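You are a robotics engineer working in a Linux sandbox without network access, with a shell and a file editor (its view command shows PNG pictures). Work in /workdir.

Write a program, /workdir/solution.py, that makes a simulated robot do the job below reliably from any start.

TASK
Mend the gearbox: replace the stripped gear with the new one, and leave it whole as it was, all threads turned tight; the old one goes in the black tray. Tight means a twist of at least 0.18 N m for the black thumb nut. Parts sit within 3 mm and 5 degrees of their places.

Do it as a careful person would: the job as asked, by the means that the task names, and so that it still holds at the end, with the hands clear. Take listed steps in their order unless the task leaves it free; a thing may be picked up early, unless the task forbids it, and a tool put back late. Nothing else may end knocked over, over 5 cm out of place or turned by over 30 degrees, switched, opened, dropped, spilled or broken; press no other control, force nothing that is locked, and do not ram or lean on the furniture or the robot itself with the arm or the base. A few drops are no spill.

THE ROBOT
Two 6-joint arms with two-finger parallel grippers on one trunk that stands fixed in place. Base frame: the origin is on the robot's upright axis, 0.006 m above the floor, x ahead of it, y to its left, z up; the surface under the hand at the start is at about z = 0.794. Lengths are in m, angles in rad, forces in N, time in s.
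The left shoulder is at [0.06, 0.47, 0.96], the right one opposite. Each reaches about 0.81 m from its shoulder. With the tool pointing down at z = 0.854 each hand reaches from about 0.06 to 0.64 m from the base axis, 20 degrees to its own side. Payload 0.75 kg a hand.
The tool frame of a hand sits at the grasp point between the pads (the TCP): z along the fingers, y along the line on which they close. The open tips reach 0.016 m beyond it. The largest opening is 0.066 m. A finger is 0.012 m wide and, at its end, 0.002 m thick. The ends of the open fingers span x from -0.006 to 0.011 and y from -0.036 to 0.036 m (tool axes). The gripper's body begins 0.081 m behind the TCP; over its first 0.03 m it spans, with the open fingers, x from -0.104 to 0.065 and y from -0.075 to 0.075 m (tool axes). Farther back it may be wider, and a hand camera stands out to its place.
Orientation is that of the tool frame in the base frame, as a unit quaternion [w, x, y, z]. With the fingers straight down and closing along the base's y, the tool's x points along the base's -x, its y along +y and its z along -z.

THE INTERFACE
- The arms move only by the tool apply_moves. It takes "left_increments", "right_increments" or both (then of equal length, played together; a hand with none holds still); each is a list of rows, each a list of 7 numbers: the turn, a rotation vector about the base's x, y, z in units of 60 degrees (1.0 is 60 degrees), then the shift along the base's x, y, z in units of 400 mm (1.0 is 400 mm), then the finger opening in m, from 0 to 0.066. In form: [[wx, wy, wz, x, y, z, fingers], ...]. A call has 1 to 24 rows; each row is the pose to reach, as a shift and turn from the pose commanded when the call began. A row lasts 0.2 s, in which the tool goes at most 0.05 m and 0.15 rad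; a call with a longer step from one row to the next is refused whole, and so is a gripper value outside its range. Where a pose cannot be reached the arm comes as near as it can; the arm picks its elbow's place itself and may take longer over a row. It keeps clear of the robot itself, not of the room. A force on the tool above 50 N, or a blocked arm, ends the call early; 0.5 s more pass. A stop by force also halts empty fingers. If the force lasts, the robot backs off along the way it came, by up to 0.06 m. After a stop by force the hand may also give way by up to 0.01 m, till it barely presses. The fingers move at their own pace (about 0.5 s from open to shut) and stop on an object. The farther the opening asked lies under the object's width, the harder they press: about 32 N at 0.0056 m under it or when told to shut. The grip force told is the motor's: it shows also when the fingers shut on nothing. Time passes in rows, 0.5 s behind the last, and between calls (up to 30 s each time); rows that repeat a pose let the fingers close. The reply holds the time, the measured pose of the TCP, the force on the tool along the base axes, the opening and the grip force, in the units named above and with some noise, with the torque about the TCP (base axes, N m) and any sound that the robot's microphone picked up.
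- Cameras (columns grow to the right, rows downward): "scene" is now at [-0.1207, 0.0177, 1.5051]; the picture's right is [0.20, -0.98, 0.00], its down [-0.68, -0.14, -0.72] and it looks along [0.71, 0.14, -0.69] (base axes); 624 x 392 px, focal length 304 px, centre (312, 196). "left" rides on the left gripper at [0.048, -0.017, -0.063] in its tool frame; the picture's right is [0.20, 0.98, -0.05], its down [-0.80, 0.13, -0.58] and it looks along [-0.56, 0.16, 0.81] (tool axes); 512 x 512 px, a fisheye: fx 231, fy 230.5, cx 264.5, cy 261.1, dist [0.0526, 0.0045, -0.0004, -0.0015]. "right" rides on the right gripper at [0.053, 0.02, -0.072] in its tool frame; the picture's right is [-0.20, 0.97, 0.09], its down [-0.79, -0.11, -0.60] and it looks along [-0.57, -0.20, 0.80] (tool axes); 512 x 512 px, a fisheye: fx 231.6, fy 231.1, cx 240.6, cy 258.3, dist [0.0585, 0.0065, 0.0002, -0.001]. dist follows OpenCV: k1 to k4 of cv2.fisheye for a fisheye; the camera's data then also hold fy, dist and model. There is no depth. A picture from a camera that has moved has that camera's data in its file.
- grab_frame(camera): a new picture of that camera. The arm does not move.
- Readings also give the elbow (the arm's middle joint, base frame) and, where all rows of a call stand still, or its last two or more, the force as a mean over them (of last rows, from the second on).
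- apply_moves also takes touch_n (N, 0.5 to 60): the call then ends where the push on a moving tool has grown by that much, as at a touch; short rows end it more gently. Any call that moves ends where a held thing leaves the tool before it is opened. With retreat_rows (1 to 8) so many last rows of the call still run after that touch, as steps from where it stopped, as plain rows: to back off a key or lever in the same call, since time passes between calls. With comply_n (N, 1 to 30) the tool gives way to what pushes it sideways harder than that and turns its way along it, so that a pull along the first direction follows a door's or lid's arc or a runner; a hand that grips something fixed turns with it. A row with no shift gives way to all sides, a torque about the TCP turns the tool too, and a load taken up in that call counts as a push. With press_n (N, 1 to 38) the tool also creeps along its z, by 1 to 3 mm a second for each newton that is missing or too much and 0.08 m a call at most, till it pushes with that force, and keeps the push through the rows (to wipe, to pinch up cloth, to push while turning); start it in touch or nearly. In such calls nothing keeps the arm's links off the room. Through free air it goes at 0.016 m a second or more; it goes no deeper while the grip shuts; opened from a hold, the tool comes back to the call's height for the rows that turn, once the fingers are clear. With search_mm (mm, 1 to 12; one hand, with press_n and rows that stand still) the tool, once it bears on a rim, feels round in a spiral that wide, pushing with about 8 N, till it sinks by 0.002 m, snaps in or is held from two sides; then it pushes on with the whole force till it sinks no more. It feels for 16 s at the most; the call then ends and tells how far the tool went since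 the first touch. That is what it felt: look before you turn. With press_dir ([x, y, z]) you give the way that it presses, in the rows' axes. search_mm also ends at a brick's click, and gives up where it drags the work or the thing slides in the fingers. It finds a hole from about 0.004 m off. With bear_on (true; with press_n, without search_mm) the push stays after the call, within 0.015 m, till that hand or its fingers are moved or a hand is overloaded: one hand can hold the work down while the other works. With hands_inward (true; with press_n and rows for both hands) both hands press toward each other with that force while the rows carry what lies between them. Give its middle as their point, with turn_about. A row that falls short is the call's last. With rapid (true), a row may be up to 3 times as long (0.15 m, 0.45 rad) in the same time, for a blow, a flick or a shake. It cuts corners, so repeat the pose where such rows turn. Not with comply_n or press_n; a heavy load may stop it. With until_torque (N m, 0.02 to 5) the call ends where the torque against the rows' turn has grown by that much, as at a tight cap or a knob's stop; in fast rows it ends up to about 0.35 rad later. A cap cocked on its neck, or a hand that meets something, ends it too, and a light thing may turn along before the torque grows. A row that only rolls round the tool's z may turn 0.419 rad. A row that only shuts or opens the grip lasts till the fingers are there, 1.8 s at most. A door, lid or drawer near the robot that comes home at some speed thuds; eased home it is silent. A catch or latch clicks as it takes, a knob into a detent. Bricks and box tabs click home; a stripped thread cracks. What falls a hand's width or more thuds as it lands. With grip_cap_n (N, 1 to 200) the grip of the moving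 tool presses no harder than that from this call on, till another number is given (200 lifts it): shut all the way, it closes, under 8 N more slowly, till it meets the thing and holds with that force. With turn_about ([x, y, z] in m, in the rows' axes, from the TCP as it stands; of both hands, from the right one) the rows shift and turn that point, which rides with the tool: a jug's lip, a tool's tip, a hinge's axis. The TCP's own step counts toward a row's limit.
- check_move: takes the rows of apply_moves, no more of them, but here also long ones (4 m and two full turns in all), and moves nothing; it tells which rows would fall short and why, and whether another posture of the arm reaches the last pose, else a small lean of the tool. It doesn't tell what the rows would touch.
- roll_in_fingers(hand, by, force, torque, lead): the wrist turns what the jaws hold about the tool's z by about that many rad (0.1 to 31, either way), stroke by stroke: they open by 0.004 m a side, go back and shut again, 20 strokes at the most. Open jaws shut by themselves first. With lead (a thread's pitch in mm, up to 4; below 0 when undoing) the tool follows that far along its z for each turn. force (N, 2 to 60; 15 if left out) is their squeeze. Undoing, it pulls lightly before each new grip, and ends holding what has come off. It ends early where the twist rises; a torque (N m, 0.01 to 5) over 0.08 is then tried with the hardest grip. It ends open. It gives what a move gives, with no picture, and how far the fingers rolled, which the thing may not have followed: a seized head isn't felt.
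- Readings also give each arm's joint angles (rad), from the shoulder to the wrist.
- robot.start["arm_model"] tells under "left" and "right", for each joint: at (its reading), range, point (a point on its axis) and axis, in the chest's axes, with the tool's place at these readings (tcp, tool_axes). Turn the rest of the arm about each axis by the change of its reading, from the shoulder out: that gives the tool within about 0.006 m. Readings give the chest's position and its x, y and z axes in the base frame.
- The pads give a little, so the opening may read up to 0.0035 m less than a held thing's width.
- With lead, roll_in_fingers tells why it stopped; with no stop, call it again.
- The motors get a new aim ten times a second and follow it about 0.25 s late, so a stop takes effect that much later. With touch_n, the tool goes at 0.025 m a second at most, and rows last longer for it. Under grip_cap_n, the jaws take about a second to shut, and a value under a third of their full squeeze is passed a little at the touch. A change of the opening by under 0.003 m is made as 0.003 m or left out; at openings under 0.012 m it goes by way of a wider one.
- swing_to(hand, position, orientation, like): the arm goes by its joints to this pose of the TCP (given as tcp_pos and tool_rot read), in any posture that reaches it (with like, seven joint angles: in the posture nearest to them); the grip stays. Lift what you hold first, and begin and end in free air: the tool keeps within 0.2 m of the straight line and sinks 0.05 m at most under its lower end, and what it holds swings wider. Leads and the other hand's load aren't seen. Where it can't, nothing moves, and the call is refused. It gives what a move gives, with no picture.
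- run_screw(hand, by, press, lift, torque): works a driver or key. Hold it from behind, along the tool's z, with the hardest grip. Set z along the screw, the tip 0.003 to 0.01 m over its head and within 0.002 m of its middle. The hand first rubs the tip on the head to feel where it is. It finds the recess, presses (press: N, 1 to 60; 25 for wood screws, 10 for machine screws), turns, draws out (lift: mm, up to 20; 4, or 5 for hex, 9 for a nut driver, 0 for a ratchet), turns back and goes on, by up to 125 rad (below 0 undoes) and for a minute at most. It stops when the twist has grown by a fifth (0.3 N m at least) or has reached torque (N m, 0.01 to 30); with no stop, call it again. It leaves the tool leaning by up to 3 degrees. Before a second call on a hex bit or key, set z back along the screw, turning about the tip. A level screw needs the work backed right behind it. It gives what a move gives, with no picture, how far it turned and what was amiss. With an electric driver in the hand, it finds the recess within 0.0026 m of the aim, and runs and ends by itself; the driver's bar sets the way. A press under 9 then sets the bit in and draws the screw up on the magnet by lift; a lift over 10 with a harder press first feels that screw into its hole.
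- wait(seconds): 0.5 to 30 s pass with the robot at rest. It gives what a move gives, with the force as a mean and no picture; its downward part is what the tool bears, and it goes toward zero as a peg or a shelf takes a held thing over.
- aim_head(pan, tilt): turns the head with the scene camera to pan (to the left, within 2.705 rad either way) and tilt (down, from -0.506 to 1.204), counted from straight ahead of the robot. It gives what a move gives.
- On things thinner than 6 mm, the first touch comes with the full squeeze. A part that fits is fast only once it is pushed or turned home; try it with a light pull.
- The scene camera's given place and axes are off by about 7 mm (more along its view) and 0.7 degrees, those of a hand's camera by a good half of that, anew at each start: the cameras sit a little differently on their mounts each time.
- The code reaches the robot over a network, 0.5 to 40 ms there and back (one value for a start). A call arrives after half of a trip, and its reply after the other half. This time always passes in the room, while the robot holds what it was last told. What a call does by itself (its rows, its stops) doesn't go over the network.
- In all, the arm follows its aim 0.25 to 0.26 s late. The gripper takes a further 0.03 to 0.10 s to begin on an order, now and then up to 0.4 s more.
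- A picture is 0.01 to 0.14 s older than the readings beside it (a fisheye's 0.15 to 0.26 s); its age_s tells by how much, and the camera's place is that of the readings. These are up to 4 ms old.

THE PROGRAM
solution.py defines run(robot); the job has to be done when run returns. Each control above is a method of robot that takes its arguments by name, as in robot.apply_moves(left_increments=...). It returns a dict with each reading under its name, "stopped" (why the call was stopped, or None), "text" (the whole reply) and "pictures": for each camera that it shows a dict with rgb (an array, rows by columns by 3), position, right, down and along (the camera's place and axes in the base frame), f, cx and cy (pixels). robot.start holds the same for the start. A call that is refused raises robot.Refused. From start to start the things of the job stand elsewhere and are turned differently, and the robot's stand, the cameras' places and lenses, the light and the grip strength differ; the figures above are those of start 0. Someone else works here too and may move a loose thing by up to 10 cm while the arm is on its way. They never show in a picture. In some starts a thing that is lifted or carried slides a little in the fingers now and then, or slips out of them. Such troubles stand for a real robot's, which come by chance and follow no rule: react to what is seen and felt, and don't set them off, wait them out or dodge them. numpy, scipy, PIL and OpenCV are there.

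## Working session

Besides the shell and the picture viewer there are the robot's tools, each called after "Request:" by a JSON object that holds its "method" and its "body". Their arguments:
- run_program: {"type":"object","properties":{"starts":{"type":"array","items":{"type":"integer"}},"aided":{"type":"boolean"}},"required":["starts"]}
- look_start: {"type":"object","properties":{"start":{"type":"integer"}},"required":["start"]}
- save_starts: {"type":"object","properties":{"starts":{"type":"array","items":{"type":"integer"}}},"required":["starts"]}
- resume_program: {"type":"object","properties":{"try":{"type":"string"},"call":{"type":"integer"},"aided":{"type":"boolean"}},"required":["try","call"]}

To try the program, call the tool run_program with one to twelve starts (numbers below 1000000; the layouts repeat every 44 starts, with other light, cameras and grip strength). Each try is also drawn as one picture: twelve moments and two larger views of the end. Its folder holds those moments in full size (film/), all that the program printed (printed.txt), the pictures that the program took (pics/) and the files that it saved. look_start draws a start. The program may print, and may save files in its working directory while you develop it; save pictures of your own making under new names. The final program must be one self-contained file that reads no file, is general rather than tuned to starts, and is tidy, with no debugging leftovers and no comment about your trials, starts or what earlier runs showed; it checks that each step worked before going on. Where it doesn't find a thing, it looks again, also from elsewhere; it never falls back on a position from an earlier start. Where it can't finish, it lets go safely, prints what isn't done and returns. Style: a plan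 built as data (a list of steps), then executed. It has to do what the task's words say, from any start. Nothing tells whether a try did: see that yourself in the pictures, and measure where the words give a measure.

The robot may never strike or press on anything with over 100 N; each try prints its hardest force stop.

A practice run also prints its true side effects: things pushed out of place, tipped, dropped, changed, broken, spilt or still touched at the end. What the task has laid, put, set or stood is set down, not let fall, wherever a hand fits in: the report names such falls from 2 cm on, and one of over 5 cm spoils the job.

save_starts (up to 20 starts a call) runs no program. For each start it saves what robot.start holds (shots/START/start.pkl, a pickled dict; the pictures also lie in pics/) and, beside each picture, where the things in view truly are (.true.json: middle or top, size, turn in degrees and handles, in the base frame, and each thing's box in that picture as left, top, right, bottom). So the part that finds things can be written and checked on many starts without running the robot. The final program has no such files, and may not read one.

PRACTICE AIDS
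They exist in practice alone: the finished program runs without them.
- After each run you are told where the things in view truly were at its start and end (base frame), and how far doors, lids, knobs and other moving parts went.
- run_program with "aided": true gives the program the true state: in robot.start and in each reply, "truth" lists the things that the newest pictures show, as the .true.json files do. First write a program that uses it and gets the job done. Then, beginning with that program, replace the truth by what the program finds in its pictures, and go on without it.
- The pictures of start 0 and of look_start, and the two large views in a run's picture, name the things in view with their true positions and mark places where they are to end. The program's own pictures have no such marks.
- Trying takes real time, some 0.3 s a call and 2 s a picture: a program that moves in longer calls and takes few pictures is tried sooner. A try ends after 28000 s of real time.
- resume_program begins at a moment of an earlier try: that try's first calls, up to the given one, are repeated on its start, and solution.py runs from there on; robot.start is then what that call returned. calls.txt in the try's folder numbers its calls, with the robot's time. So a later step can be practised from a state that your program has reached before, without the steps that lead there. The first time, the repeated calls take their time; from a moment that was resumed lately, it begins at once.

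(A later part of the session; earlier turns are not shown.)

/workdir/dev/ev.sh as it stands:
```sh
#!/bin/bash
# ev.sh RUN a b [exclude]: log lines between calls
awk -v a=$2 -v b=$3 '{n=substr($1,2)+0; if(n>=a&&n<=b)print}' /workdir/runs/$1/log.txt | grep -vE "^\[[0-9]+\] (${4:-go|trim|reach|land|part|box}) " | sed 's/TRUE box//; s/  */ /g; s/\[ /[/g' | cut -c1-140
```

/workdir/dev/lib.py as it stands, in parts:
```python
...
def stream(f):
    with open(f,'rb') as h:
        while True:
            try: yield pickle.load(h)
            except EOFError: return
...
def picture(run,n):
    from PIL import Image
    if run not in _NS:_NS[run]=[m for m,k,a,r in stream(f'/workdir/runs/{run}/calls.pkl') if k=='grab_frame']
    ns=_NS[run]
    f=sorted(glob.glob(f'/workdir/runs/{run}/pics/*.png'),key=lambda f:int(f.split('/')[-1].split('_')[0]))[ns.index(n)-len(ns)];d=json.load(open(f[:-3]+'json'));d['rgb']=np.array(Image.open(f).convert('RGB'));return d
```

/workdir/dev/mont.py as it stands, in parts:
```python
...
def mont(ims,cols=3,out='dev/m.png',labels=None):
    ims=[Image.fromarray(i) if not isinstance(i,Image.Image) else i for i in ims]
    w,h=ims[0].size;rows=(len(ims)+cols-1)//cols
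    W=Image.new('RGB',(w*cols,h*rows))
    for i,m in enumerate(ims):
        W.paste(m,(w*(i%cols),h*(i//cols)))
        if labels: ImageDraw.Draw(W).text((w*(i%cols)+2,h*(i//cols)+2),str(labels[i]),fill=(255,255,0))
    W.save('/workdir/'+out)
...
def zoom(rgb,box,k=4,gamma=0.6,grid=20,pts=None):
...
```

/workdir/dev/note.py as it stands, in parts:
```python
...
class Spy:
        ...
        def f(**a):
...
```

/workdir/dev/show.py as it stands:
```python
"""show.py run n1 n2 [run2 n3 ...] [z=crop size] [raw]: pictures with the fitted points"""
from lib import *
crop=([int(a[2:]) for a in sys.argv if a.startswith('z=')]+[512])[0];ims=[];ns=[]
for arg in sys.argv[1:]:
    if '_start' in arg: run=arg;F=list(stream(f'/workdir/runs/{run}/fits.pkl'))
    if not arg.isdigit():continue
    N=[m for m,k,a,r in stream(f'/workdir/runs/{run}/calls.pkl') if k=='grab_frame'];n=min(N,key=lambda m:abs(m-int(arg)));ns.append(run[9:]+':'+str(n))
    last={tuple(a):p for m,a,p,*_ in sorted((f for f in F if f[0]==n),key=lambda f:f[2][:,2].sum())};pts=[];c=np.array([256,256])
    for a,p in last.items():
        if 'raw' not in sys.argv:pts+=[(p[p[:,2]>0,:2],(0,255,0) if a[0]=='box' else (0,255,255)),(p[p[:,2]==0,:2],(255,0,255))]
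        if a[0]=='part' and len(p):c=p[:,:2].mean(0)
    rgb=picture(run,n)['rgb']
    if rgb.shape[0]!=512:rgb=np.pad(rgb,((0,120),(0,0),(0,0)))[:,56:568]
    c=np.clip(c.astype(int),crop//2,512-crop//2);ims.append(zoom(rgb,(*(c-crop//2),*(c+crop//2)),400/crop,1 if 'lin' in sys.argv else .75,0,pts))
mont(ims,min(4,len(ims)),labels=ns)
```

```bash
cd /workdir && dev/ev.sh 035_start179 556 650 'go|trim|reach|land|box'; echo; dev/ev.sh 035_start179 699 793 'go|trim|reach|land|box|part'
```

```text
[556] CHECKPOINT 9 call 556 t 692.2 cpu 31
[556] choice rod left 3.62 [0. 0. 0.] [439.8 122.9 840.8]
[561] look True
[561] part rod 140 0.85 [0.6 0.5 -0.1 -1.8 -3.4 -2.2]
[561] part rod 140 0.86 [0.6 0.5 -0.1 -1.9 -3.4 -2.3]
[561] part rod 140 0.87 [0.6 0.5 -0.1 -1.9 -3.7 -2.2]
[561] merits [152.2 203.3 135.4 125.7]
[561] part rod 141 0.82 [-0. -0. -2. -2.2 -3.4 -3.5]
[561] part rod 119 0.73 [1.2 3.1 -6.5 -0.9 -2.6 -4.2]
[561] part rod 117 0.58 [7.1 -8.6 -11.3 1.1 -1.3 -126.9]
[561] part rod 134 0.47 [6.8 -7.5 -10.1 0.6 -0.9 -132.4]
[561] part rod 141 0.06 [-2.5 6.2 1.3 0.1 0.2 -38.2]
[561] part rod 120 0.03 [4. 6. -0.4 0. 0.1 12.5]
[561] part rod 132 0.05 [2.4 -4.4 -0.6 0.1 0. -80.9]
[561] part rod 124 0.05 [2. -5.1 -0.2 0. 0. 2.5]
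[561] part rod 84 0.14 [-4.2 0.7 -5.5 -0. 0.1 81.2]
[561] part rod 94 0.06 [-2.6 2.9 0.7 0. -0.2 -50.2]
[561] part rod 117 0.25 [-0.6 -1.3 0.4 -0.2 -0. -50.4]
[561] part rod 136 0.19 [-2. 0.4 -0.9 -0.1 0.2 -113.5]
[561] part rod 124 0.08 [-1.2 -3.3 -6.5 0.2 -0.5 -42.2]
[561] part rod 132 0.05 [-0.2 -3.7 -0.3 -0. 0.1 -67.8]
[565] look True
[565] part rod 157 0.69 [0.1 0.1 0. -2.9 -2.8 1.3]
[565] part rod 157 0.69 [0.1 0.1 0. -2.9 -2.8 1.2]
[565] part rod 157 0.7 [0.1 0.1 0. -3. -3.2 0.8]
[565] part rod 157 0.89 [0.5 0.5 -0.6 -32.1 -60.4 -6.7]
[569] part rod 132 0.95 [0.6 0.2 0.1 -0.9 91.9 -9.8]
[569] part rod 132 0.95 [0.6 0.2 0.1 -0.9 93.5 -9.4]
[569] hold 0.0086 [27.2 0.5 16.6] [-0.9 91. -9.8] True
[569] bite rod 8.29
[572] part rod 133 0.97 [0.2 -0. 0.1 -0.8 19.8 -3.1]
[572] part rod 133 0.96 [0.2 -0. 0.1 -0.7 20.7 -3. ]
[572] hold 0.0086 [27. 0.1 16. ] [-0.9 110.8 -3.1] True
[577] part rod 133 0.94 [0.1 0.1 0.1 -0.7 21.3 13.4]
[577] part rod 133 0.94 [0.1 0.1 0.1 -0.7 20.7 13.3]
[577] part rod 133 0.94 [0.1 0.1 0.1 -0.7 20.8 13.3]
[577] hold 0.0086 [26.9 -0.3 15.3] [0. 132.1 13.4] True
[582] part rod 135 0.93 [-0.1 0. 0.1 -0.8 -0.6 16.9]
[582] part rod 135 0.94 [-0.1 0. 0.1 -0.8 -1.1 16.8]
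[582] part rod 135 0.94 [-0.1 0. 0.1 -0.8 -0.8 16.8]
[582] hold 0.0086 [27. -0.4 15.1] [0.3 131.5 16.9] True
[590] down 0 7.06 [-0. 0.2 -6.7 -19.1 3. 4.5]
[592] down 0.014 6.7 [-0.7 0.2 -6.3 -20.3 1.9 5.6]
[594] down 0.02 6.14 [-0.6 -0.2 -5.7 -21.8 1. 8.3]
[596] down 0.026 5.65 [-1.9 0. -5.3 -19.5 6.1 5.2]
[598] part rod 142 0.84 [0.1 -0. 0.2 -1.1 42.4 30.9]
[598] part rod 142 0.87 [0.1 -0. 0.2 -1.1 41. 30.6]
[598] part rod 142 0.87 [0. -0. 0.2 -1.1 40.6 30.6]
[598] hold 0.0086 [26.8 -0.8 13.8] [0.9 172. 30.7] True
[598] seen 6.99 [4.2 0.7 -5.7 -54.2 -15.1 16.5]
[602] part rod 141 0.91 [-0.2 -0. 0.2 -1. -8.9 28.3]
[602] part rod 141 0.91 [-0.2 -0. 0.2 -1. -9. 28.3]
[602] part rod 141 0.89 [-0.2 -0. 0.2 -1. -9.2 28.3]
[602] hold 0.0086 [27. -0.8 13.9] [1.5 163.1 28.3] True
[612] down 0 8.45 [-0.9 -0.6 -8.7 10.3 0.6 -0.6]
[614] down 0.014 7.1 [-0.6 -1.6 -7.1 6.4 -5.5 0.7]
[616] down 0.02 4.59 [-1.2 -2.3 -4.5 3.8 -8.6 -1.1]
[618] down 0.026 4.43 [-1. -0.9 -4.4 5.6 -6.5 0.9]
[620] part rod 148 0.9 [-0.3 -0.1 0.2 -1. 1.1 24.1]
[620] part rod 145 0.88 [-0.4 -0.1 0.2 -1. 0.6 23.9]
[620] part rod 143 0.87 [-0.3 -0.1 0.2 -1. 2.5 23.8]
[620] hold 0.0086 [27.3 -0.7 13.6] [0.9 164.3 24.1] True
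[620] seen 4.45 [3.5 -4. -4.5 3.9 -0.1 -1. ]
[624] part rod 146 0.93 [0.1 -0.1 0.2 -1. -0.1 23.6]
[624] part rod 145 0.94 [0.1 -0.1 0.2 -0.9 -0. 23.4]
[624] part rod 145 0.94 [0.1 -0.1 0.2 -0.9 -0.1 23.5]
[624] hold 0.0086 [27.2 -0.7 13.4] [1. 164.2 23.6] True
[639] down 0 2.82 [1.7 -1.3 -2.2 -17. -19.8 1.4]
[641] down 0.014 2.7 [0.9 -0.5 -2.1 -15.6 -21.6 -2.5]
[643] down 0.02 2.31 [0.5 -0.4 -1.7 -17.3 -18.4 -2.7]
[645] down 0.026 1.34 [1.1 -0.6 -0.7 -16.8 -22.9 -2.4]
[647] part rod 125 0.87 [-0.4 0.1 0.2 -0.8 21.7 19.4]
[647] part rod 125 0.88 [-0.4 0.1 0.2 -0.8 21.2 19.4]
[647] part rod 125 0.88 [-0.4 0.1 0.2 -0.8 21.7 19.4]
[647] hold 0.0086 [27.5 -0.4 12.6] [0.8 185.9 19.4] True
[647] seen 2.0 [-0.5 0.4 -0.8 -36.5 -28.5 -6. ]
[648] MISHAP the rod does not go into its seat
[649] letgo rod 0.0086 False [448.6 120.3 857.8]

[699] merits [232.5 176.9 47.7 37.9]
[699] choice rod left 8.25 [0. -0.3 0. ] [448. 119.9 841.5]
[703] look True
[706] look True
[706] merits [237.3 101. 130.1 129.5]
[711] hold 0.0086 [28. -0.4 9.8] [1.1 358.1 11.7] True
[711] bite rod 9.56
[714] hold 0.0086 [28. -0.4 9.8] [1.3 352.9 11.4] True
[720] hold 0.0086 [27.9 -0.6 9.3] [3. 363. 21.4] True
[725] hold 0.0086 [27.9 -0.9 9.1] [3.6 364.7 23.5] True
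[734] down 0 2.63 [0.2 1.5 -2.2 -17.6 -8.6 4.1]
[737] down 0.014 2.42 [-0.3 2. -2. -16.5 -10.1 3.1]
[739] down 0.02 2.56 [-0.5 2.4 -2.1 -18.6 -8.4 1.4]
[741] down 0.026 2.09 [-1.5 2.4 -1.7 -16. -6.2 -3. ]
[743] hold 0.0086 [27.8 -0.7 8.8] [2.7 368. 18.8] True
[743] seen 2.12 [-0.8 2.4 -1.6 -23. -2.9 3.2]
[747] hold 0.0086 [27.8 -0.9 8.3] [2.7 379. 18.3] True
[757] down 0 2.78 [1.7 -1.2 -2.2 -13.9 -26.1 -1.6]
[760] down 0.014 2.55 [0.5 -1. -2. -11.9 -27.4 -4.9]
[762] down 0.02 2.4 [0.2 -0.1 -1.9 -10.6 -25.9 -4.3]
[764] down 0.026 2.18 [-0.9 0. -1.7 -10.6 -22.7 -4.2]
[766] hold 0.0086 [27.7 -0.8 8.3] [2.4 374.8 15.4] True
[766] seen 2.21 [0.1 0.1 -1.8 -9.8 -17.6 1.1]
[772] hold 0.0086 [27.7 -0.9 7.9] [2.2 387. 14.5] True
[782] down 0 8.01 [0.8 0.5 -7.7 -8.6 -9.2 -4.2]
[785] down 0.014 7.69 [-0. 0.6 -7.4 -6.6 -12.3 -8.7]
[787] down 0.02 7.16 [-0.6 -0.1 -6.8 -8.4 -14.4 -11.9]
[789] down 0.026 7.09 [-0.6 1. -6.8 -7.6 -10.3 -6.1]
[791] hold 0.0086 [27.7 -1.1 8.2] [4.1 374.4 23.7] True
[791] seen 6.83 [6.5 0.3 -6.8 -3. 0.5 12.1]
[792] MISHAP the rod does not go into its seat
[793] letgo rod 0.0086 False [447.8 119.1 859.6]
```

```bash
cd /workdir/dev && ./ev.sh 035_start179 317 349 'go|trim|reach|land|box|merits' | head -30; python3 show.py 035_start179 330 349 561 565 569 582 598 647 699 706 711 743
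```

```text
[317] CHECKPOINT 4 call 317 t 426.9 cpu 22
[317] choice rod left 4.43 [0. 0. 0.] [539.8 188.9 808.2]
[322] look True
[322] part rod 127 0.99 [-0.3 0.4 0. -13. 6.1 3.6]
[327] look True
[327] part rod 158 0.93 [0.2 -0. 0.1 -21.3 13.7 7.1]
[327] part rod 158 0.92 [0.2 -0. 0.1 -21.3 13.6 7.2]
[327] part rod 158 0.92 [0.2 -0. 0. -20.9 13.9 7.2]
[335] part rod 116 0.91 [0.9 0.1 0.1 -0.8 42.4 6.3]
[335] part rod 117 0.9 [0.9 0.1 0.1 -0.8 43.4 6.4]
[335] part rod 119 0.91 [0.9 0. 0.1 -0.8 44.5 6.5]
[335] hold 0.0086 [27.7 -0.1 16.8] [-0.8 39.7 6.3] True
[335] bite rod 9.05
[338] part rod 139 0.96 [0.2 -0.2 0.1 -0.8 18.4 10.6]
[338] part rod 141 0.94 [0.2 -0.2 0.1 -0.8 18. 10.8]
[338] hold 0.0086 [27.5 -0.5 16.2] [-0.6 58.2 10.6] True
[343] landed [-1.4 0.1 -6.1 -3.1 7.6 -1.8]
[348] look True
[348] part rod 135 0.94 [-1.5 1. -0.4 0.3 -7.8 -3.2]
[348] part rod 135 0.93 [-1.6 1. -0.4 0.1 -6.9 -4.8]
[348] part rod 135 0.93 [-1.6 1. -0.4 0.2 -7.2 -4.5]
[349] CHECKPOINT 5 call 349 t 461.2 cpu 24
[349] choice green gear left 6.59 [0. 0. 0.] [376.9 314.9 808.1]
```

View /workdir/dev/m.png

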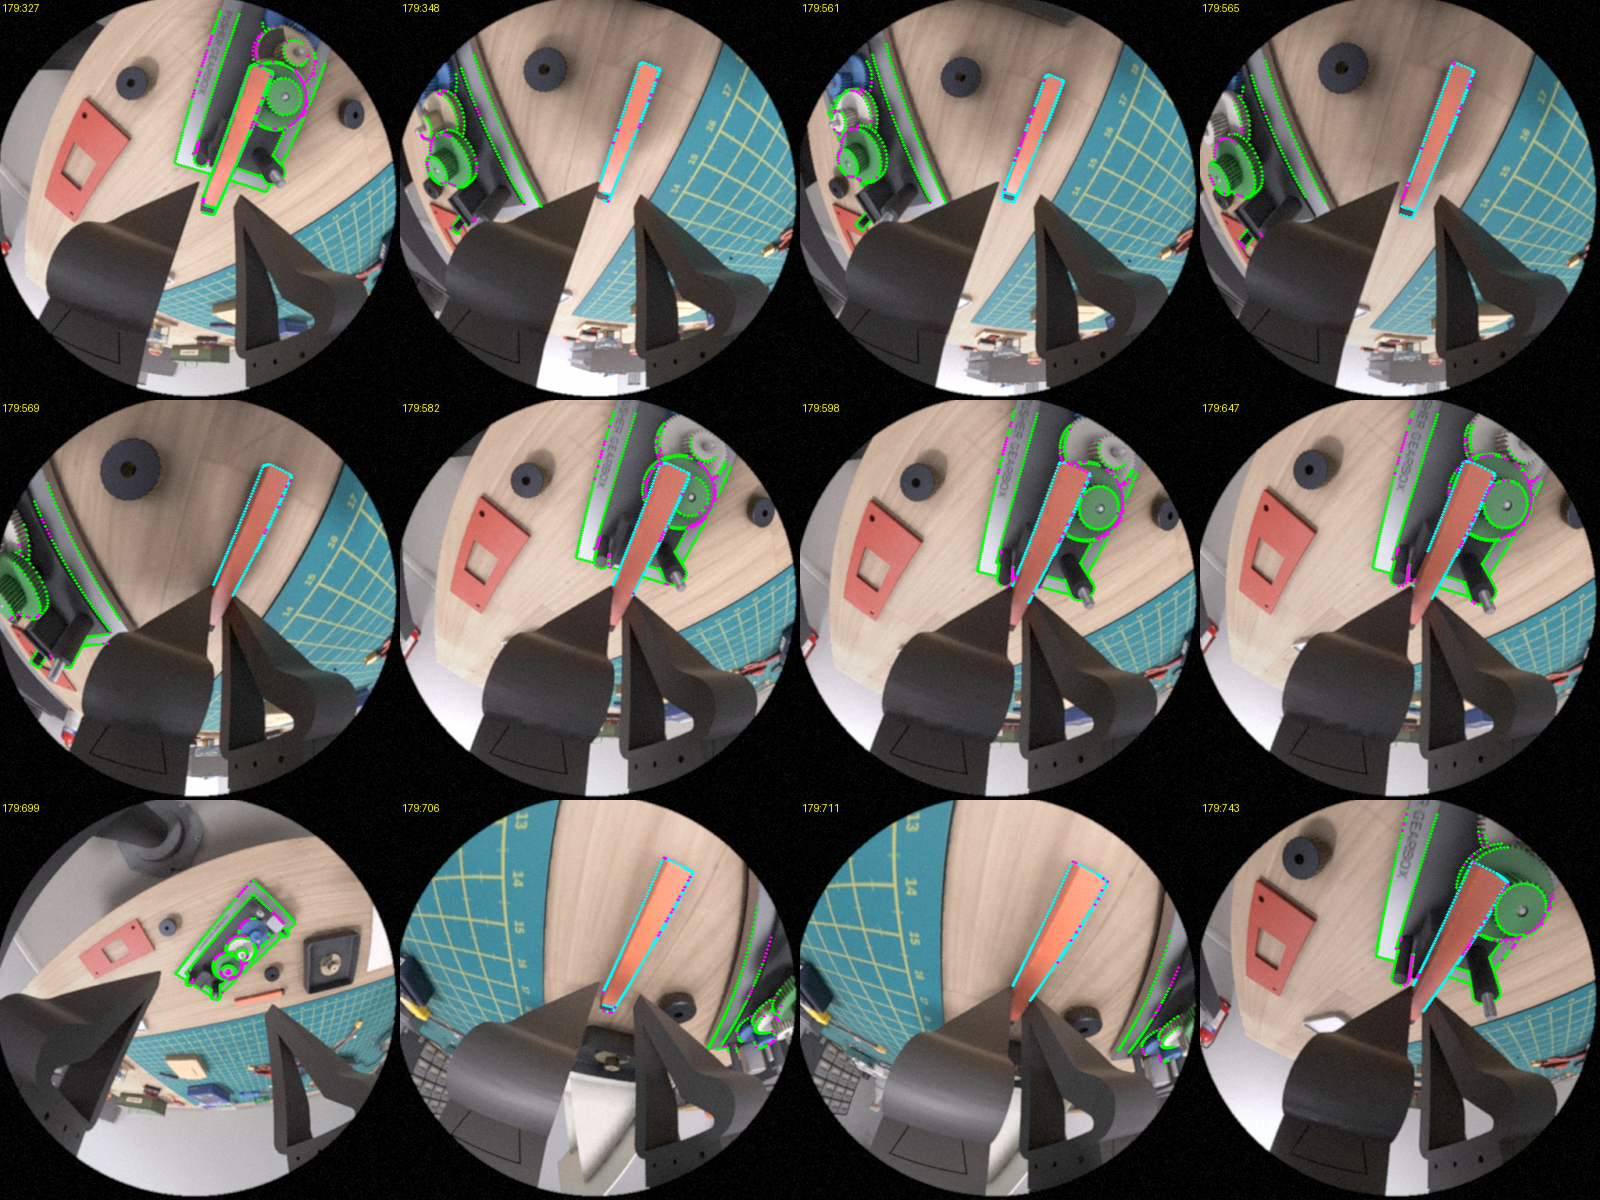

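```bash
cd /workdir && cat src/c_fit.py | sed -n 1,200p; cat dev/e_rodh.py dev/off.py
```

```text
FAINT = ("dark", "toothed", "ivory")  # paints whose edges can be told from others only nearby


def strength(paint, rgb):
    """How strongly colours show a paint: above 0 on it, and about 1 less beside it."""
    r, g, b = np.moveaxis(np.log(rgb + 12.0), -1, 0)
    if paint == "red":
        return 1.6 * (r - g) - 0.65
    if paint == "orange":
        return 0.9 * (r - g) + 0.6 * (r - b) - 0.7
    if paint == "green":
        return 2.5 * (g - np.maximum(r, b)) - 0.25
    if paint == "blue":
        return 2.5 * (b - np.maximum(r, g)) - 0.35
    if paint == "grey":
        return 0.75 - 3 * np.hypot(r - g, b - g)
    light = 2 * np.minimum(b, r) - r if paint == "white" else (r + g + b) / 3
    if paint == "charcoal":
        light = light + 1.5 * np.ptp([r, g, b], axis=0)
    light = light - np.percentile(light, 70)
    return light * {"white": 1, "ivory": 1, "toothed": 1.7}.get(paint, -1)


class Solid:
    """A convex piece of a model. With a paint its outline is matched; without, it only hides."""

    def __init__(self, corners, paint=None, hides=True):
        corners = np.asarray(corners, float) * MM
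        hull = ConvexHull(corners)
        self.paint, self.hides, self.middle = paint, hides, corners.mean(0)
        self.radius = norm(corners - self.middle).max()
        self.planes = np.unique(hull.equations.round(8) + 0.0, axis=0)
        pairs = [(i, j, np.delete(hull.simplices[i], k))
                 for i, row in enumerate(hull.neighbors) for k, j in enumerate(row)
                 if i < j and hull.equations[i, :3] @ hull.equations[j, :3] < 0.9999]
        self.faces = hull.equations[[(i, j) for i, j, _ in pairs]]
        self.ends = corners[[ends for _, _, ends in pairs]]

    def outline(self, eye):
        """Points and directions along the outline as seen from eye."""
        facing = self.faces @ np.r_[eye, 1.0] > 0
        ends = self.ends[facing[:, 0] != facing[:, 1]]
        spans = ends[:, 1] - ends[:, 0]
        counts = np.maximum(np.round(norm(spans) / (0.017 * norm(eye - self.middle))), 1).astype(int)
        edge = np.repeat(np.arange(len(ends)), counts)
        part = (np.arange(len(edge)) - (np.cumsum(counts) - counts)[edge] + 0.5) / counts[edge]
        return ends[edge, 0] + part[:, None] * spans[edge], unit(spans)[edge]

    def blocks(self, eye, points, beyond=1.0):
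        """Which sight lines from eye to the points, stretched by the factor beyond, meet this solid."""
        rays = points - eye
        near = norm(np.cross(unit(rays), self.middle - eye)) < self.radius
        slope = rays[near] @ self.planes[:, :3].T
        cut = -(self.planes @ np.r_[eye, 1.0]) / np.where(abs(slope) < 1e-12, 1e-12, slope)
        enter = np.where(slope < 0, cut, 0).max(1, initial=0)
        leave = np.where(slope >= 0, cut, beyond).min(1, initial=beyond)
        near[near] = leave - enter > 1e-3
        return near


def box(x0, x1, y0, y1, z0, z1, paint=None):
    return Solid([(x, y, z) for x in (x0, x1) for y in (y0, y1) for z in (z0, z1)], paint)


def disc(x, y, radius, z0, z1, paint=None, hides=True):
    count = int(np.clip(3 * radius, 12, 44))
    radius *= 2 / (1 + np.cos(np.pi / count))
    return Solid([(x + radius * np.cos(a), y + radius * np.sin(a), z)
                  for a in np.arange(count) * 2 * np.pi / count for z in (z0, z1)], paint, hides)


def scaled(pose, size):
    return pose @ np.diag([size, size, size, 1.0])


def hidden(things, points, paint=None):
    """Which points (camera axes) lie behind the things, or with a paint: in line with that paint."""
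    mask = np.zeros(len(points), bool)
    for solids, pose in things:
        back = np.linalg.inv(pose)
        local = apply(back, points)
        for solid in solids:
            if solid.hides and paint in (None, solid.paint):
                mask |= solid.blocks(back[:3, 3], local, 1.0 if paint is None else 3.0)
    return mask


def wrong_colour(view, things):
    """Whether a picture has, where the first of the things is, colours that its paints cannot give."""
    (solids, pose), usual = things[0], np.log(np.percentile(view.rgb[100:400:8, 100:400:8, 0], 70) + 12.0)
    for paint in {solid.paint for solid in solids if solid.hides}:
        inner = [0.4 * s.middle + 0.6 * s.ends[:, 0] for s in solids if s.hides and s.paint == paint]
        points = apply(pose, np.vstack(inner))
        pixels = view.project(points)
        r, g, b = np.log(view.sample(pixels[None])[0] + 12.0).T
        right = {"red": r - g > 0.45, "orange": r - g > 0.2, "green": g - r > 0.14, "black": r < usual - 0.35,
                 "ivory": (abs(r - g - 0.1) < 0.26) & (b - g < 0.2)}.get(paint, True)
        if np.mean(right | ~view.shows(pixels) | hidden(things[1:], points)) < (0.1 if paint == "black" else 0.6):
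            return True
    return False


def match_outline(view, things, index, reach):
    """Pairs the visible outline points of one thing with the picture's edges within reach pixels.

    Returns the model points, the edge pixels, the outward normals, the edges' clearness and their weights.
    """
    solids, pose = things[index]
    eye = np.linalg.inv(pose)[:3, 3]
    found = [(np.zeros((0, 3)), np.zeros((0, 2)), np.zeros((0, 2)), np.zeros(0), np.zeros(0))]
    for paint, body in sorted({(s.paint, s.hides) for s in solids if s.paint}):
        if paint in FAINT and reach > 8:
            continue
        lines = [(*s.outline(eye), s.middle) for s in solids if (s.paint, s.hides) == (paint, body)]
        points = np.vstack([line[0] for line in lines])
        seen = apply(pose, points)
        along = np.vstack([line[1] for line in lines]) @ pose[:3, :3].T
        outward = np.vstack([line[0] - line[2] for line in lines]) @ pose[:3, :3].T
        across = unit(np.cross(along, seen))
        across *= (np.sign((across * outward).sum(1)) * norm(seen) / view.focal[0])[:, None]
        keep = view.shows(view.project(seen)) & ~hidden(things, 0.995 * seen + 0.3 * across)
        if body:
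            others = things[:index] + things[index + 1:]
            keep &= ~hidden(things, seen + 2.5 * across, paint)
            keep &= ~hidden(others, 0.97 * seen + 2.5 * across) & ~hidden(others, 0.97 * seen - 2.5 * across)
        if not keep.any():
            continue
        points, seen, along, across = points[keep], seen[keep], along[keep], across[keep]
        pixels = view.project(seen)
        tangent = unit(view.project(seen + 1e-4 * along) - pixels)
        normal = tangent[:, ::-1] * [1, -1]
        normal *= np.sign((normal * (view.project(seen + across) - pixels)).sum(1))[:, None]
        offset, clear = find_edges(view, pixels, normal, tangent, paint, reach)
        weight = np.full(len(points), 4 if paint == "hole" else 1)
        found.append((points, pixels + offset[:, None] * normal, normal, clear, weight))
    return [np.concatenate(column) for column in zip(*found)]


def find_edges(view, pixels, normal, tangent, paint, reach):
    """Where the paint ends along each normal, in pixels, and how clear that edge is."""
    steps = np.arange(-reach - 4.0, reach + 4.01, 0.5)
    line = pixels[:, None] + steps[None, :, None] * normal[:, None]
    along, merge = (3, np.min) if paint == "toothed" else (1, np.mean)
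    colours = merge([view.sample(line + side * tangent[:, None]) for side in range(-along, along + 1)], 0)
    value = np.log(colours + 12.0) if paint == "ivory" else strength(paint, colours)
    drop = np.roll(value, 3, 1) - np.roll(value, -3, 1)
    if paint == "ivory":  # it may be lighter or darker than what is behind it
        drop = norm(drop) * (np.roll(strength("grey", colours), 8, 1) > -0.7)
    change = np.roll(colours, 1, 1) - np.roll(colours, -1, 1)
    score = np.minimum(drop, 0.5 + 0.3 * drop) * (1 - 0.5 * (steps / (reach + 0.5)) ** 2)
    best = np.where(abs(steps) <= reach, score, -9).argmax(1)
    rows = np.arange(len(pixels))
    slope = (change * unit(colours[rows, best - 4] - colours[rows, best + 4])[:, None]).sum(2)
    offset = steps[best]
    for _ in range(3):
        mass = np.maximum(slope[:, 1:-1], 0) ** 2 * np.exp(-0.5 * ((steps[1:-1] - offset[:, None]) / 1.2) ** 2)
        offset = (mass @ steps[1:-1] + 1e-9 * offset) / (mass.sum(1) + 1e-9)
    return offset, np.clip((drop[rows, best] - 0.08) / 0.25, 0, 1)


class Fit:
    """Finds the numbers x for which the models of scene(x) lie on the edges in their pictures.

    scene(x) gives (view, things, count) for each picture: things are (solids, pose in the camera's
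    axes), and the first count of them are matched. spread is how far x is expected to be from zero.
    """

    def __init__(self, scene, spread, reaches=(10, 6, 3, 2), start=None):
        spread = np.asarray(spread, float)
        self.scene, self.x = scene, np.zeros(len(spread)) if start is None else np.array(start, float)
        for reach in reaches:
            self.matches = [[match_outline(view, things, i, reach) for i in range(count)]
                            for view, things, count in scene(self.x)]
            clear, weight = np.hstack([match[3:] for row in self.matches for match in row])
            misses = self.misses(self.x)
            slopes = np.column_stack([(self.misses(self.x + 1e-3 * step) - misses) / 1e-3
                                      for step in np.diag(spread)])
            step = np.zeros(len(spread))
            for soft in (reach, 0.5 * reach, 0.3 * reach, 0.25 * reach, 0.25 * reach):
                trust = clear * weight / (1 + ((misses + slopes @ step) / soft) ** 2) / EDGE_NOISE ** 2
                normal = slopes.T @ (slopes * trust[:, None]) + np.eye(len(spread))
                step = -np.linalg.solve(normal, slopes.T @ (trust * misses) + self.x / spread)
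            self.x = self.x + step * spread
        self.covariance = np.linalg.inv(normal) * np.outer(spread, spread)
        good = (abs(self.misses(self.x)) < 1.2) & (clear > 0.2)
        self.count, self.share = len(good), weight[good].sum() / max(weight.sum(), 20)

    def misses(self, x):
        return np.concatenate([((view.project(apply(pose, points)) - edges) * normals).sum(1)
                               for (view, things, _), row in zip(self.scene(x), self.matches)
                               for (_, pose), (points, edges, normals, *_) in zip(things, row)])



def top_view(view, camera, centre, half, cell):
    """Points of a level grid round centre, the colours that the picture has there, and which it shows."""
    steps = np.arange(-round(half / cell), round(half / cell) + 1) * cell
    points = centre + np.stack(np.meshgrid(steps, steps, 0.0, indexing="ij"), -1)[:, :, 0]
    pixels = view.project(apply(inv(camera), points))
    return points, view.sample(pixels), view.shows(pixels)
from off import *
from multiprocessing import Pool
np.set_printoptions(precision=1)
def one(run):
    out=[];last=None;lying=[]
    for n,job,arm,shot,T,st in situations(run,want=lambda j,a,s:a and 'pick' in s and (j.world.rod.holder is a or 'sight' in s)):
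        w=job.world;rod=w.rod
        if 'sight' in st:
            p=min([p for p in w.parts],key=lambda p:norm((w.pose(p)-arm.pose)[:3,3]))
            if p.holder is None and p is not w.new and (arm.pose-p.local)[2,3]<.05:
                g=level((*p.local[:2,3],w.table),yaw_of(p.local))
                s,q=w.locate(arm,[shot],p,[g],np.array([5e-3,5e-3,8e-3,1e-3,1e-3,.05]),(7,4,2,2));lying.append(f'{p.name[0]}{(q[2,3]-w.table)*1000:.1f}')
            last=n;continue
        if last is None:continue
        last=None;pose=w.pose(rod);seated=pose[2,3]>w.table+.02
        if seated:w.track(arm,shot,STRAIN)
        g=level((*pose[:2,3],w.seat(rod)[2,3] if seated else w.table),yaw_of(pose));l=inv(arm.pose)@g;side=np.sign(l[1,1])
        l=frame(rot(np.cross(l[:3,1],(0,side,0)))@l[:3,:3],l[:3,3]*[1,0,1]);g=arm.pose@l
        s,q=w.locate(arm,[shot],rod,[g],np.array([3e-3,.5e-3,6e-3,.003,.01,.02]),(10,7,4,2,2));x=FITS[-1].x*1000
        out.append(f"{'S' if seated else 'T'}{'+' if side>0 else '-'} z0 {l[2,3]*1000:4.1f} dz {x[2]:4.1f} y {x[1]:4.1f} yaw {x[5]:3.0f} {s:.2f} |")
        FITS.clear()
        if len(out)>1:break
    return run[-3:]+' '+' '.join(out)+' '+' '.join(lying)
if __name__=='__main__':
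    print('\n'.join(Pool(2).map(one,[r.split('/')[-1] for r in sorted(sum([glob.glob('/workdir/runs/'+p) for p in sys.argv[1:]],[]))],1)))
"""situations(run) yields (n, job, arm, shot, truth, stack) for every picture, with the job as it was before that picture was used"""
from lib import *
import lib
def situations(run,ns=None,want=None):
    d=f'/workdir/runs/{run}';ck=pickle.load(open(sorted(glob.glob(d+'/ck*.pkl'))[0],'rb'))
    job=Job(Fake(ck['start']));w=job.world
    b=Bench.__new__(Bench);b.__dict__.update(ck['bench']);b.from_bulk=b.depth(b.from_clutter>-b.BULKY)-b.BULKY;job.planner=Planner(w,b);job.__dict__.update(ck['job'])
    T={n:{t['name']:t for t in r.get('truth') or [] if 'centre' in t} for n,k,a,r in stream(d+'/calls.pkl') if k=='grab_frame'}
    for s in stream(d+'/states.pkl'):
        if ns is not None and s['n'] not in ns: continue
        w.state[:]=s['state'];w.covariance=s['cov']
        for a,v in zip(w.arms,s['arms']):a.__dict__.update(v)
        for p,(h,l,_) in zip(w.parts+w.trays,s['parts']):p.holder=None if h is None else w if h=='w' else w.arms[h];p.local=l
        for p,b in zip(w.parts,s['booked']):p.booked=b
        arm=([a for a in w.arms if a.side==s['camera']]+[None])[0]
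        if want and not want(job,arm,s['stack']):continue
        view=View(picture(run,s['n']))
        yield s['n'],job,arm,Shot(view,arm.angles,arm.opening) if arm else view,T[s['n']],s['stack']
def sit(run,n): return next(situations(run,[n]))
```

```bash
cd /workdir/dev && cat lib.py | sed -n 1,60p; cat > v_rod2.py <<'E'
from off import *
ims=[];lab=[]
for a in sys.argv[1:]:
    run,n=a.split(':');n=int(n)
    F=[f for f in stream(f'/workdir/runs/{run}/fits.pkl') if f[0]==n and f[1][0]=='part']
    p=F[0][2];c=p[np.argsort(p[:,1])[:60],:2].mean(0).astype(int);rgb=picture(run,n)['rgb'];h=50
    for pts in ([],[(p[p[:,2]>0,:2],(0,255,255)),(p[p[:,2]==0,:2],(255,0,255))]):
        ims.append(zoom(rgb,(*(c-h),*(c+h)),200/h,1,0,pts));lab.append(a[9:])
mont(ims,4,labels=lab)
E
python3 v_rod2.py 035_start179:335 035_start179:565 035_start179:569 035_start179:577
```

```text
import sys,glob,pickle,json
sys.path.insert(0,'/workdir/dev')
for _f in sorted(glob.glob('/workdir/src/[a-y]_*.py')): exec(compile(open(_f).read(),_f,'exec'))
from mont import mont,zoom
np.set_printoptions(precision=2,suppress=True,linewidth=200)
def toolpose(r,h):
    q=r[h+'_tool_rot'];return frame(Rotation.from_quat([*q[1:],q[0]]).as_matrix(),r[h+'_tcp_pos'])
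def start(s): return pickle.load(open(f'/workdir/shots/{s}/start.pkl','rb'))
def truth(s):
    T={}
    for c in ['scene','left','right']:
        for t in json.load(open(f'/workdir/shots/{s}/pics/000_{c}.true.json'))['things']:
            if 'centre' in t: T[t['name']]=t
    return T
def draw(fit,k=0,box=None,z=2,gamma=0.7,grid=0):
    view,things,_=fit.scene(fit.x)[k];pts=[];allp=[]
    for (s,pose),(P,E,N,W,_) in zip(things,fit.matches[k]):
        p=view.project(apply(pose,P));m=abs(((p-E)*N).sum(1));ok=(m<1.2)&(W>.2)
        pts+=[(p[ok],(0,255,0)),(p[~ok],(255,0,255))];allp.append(p)
    if box is None: box=(0,0,512,512)
    if isinstance(box,int):
        a=np.vstack(allp);c=np.clip(((a.min(0)+a.max(0))/2 if len(a) else np.array([256,256])).astype(int),box//2,np.array(view.rgb.shape[1::-1])-box//2);box=(c[0]-box//2,c[1]-box//2,c[0]+box//2,c[1]+box//2)
    return zoom(view.rgb,box,z,gamma,grid,pts)
FITS=[]
QUIET=[1]
def note(*a,fit=None,truth=None):
    if not QUIET[0]: print(*a)
    if fit: FITS.append(fit)
class Fake:
    def __init__(s,st):s.start=st
def load(run):
    L,P,(st,ex)=pickle.load(open(f'/workdir/runs/{run}/log.pkl','rb'));return L,{n:r for n,c,l,r in P},st,ex
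def stream(f):
    with open(f,'rb') as h:
        while True:
            try: yield pickle.load(h)
            except EOFError: return
_NS={}
def picture(run,n):
    from PIL import Image
    if run not in _NS:_NS[run]=[m for m,k,a,r in stream(f'/workdir/runs/{run}/calls.pkl') if k=='grab_frame']
    ns=_NS[run]
    f=sorted(glob.glob(f'/workdir/runs/{run}/pics/*.png'),key=lambda f:int(f.split('/')[-1].split('_')[0]))[ns.index(n)-len(ns)];d=json.load(open(f[:-3]+'json'));d['rgb']=np.array(Image.open(f).convert('RGB'));return d
```

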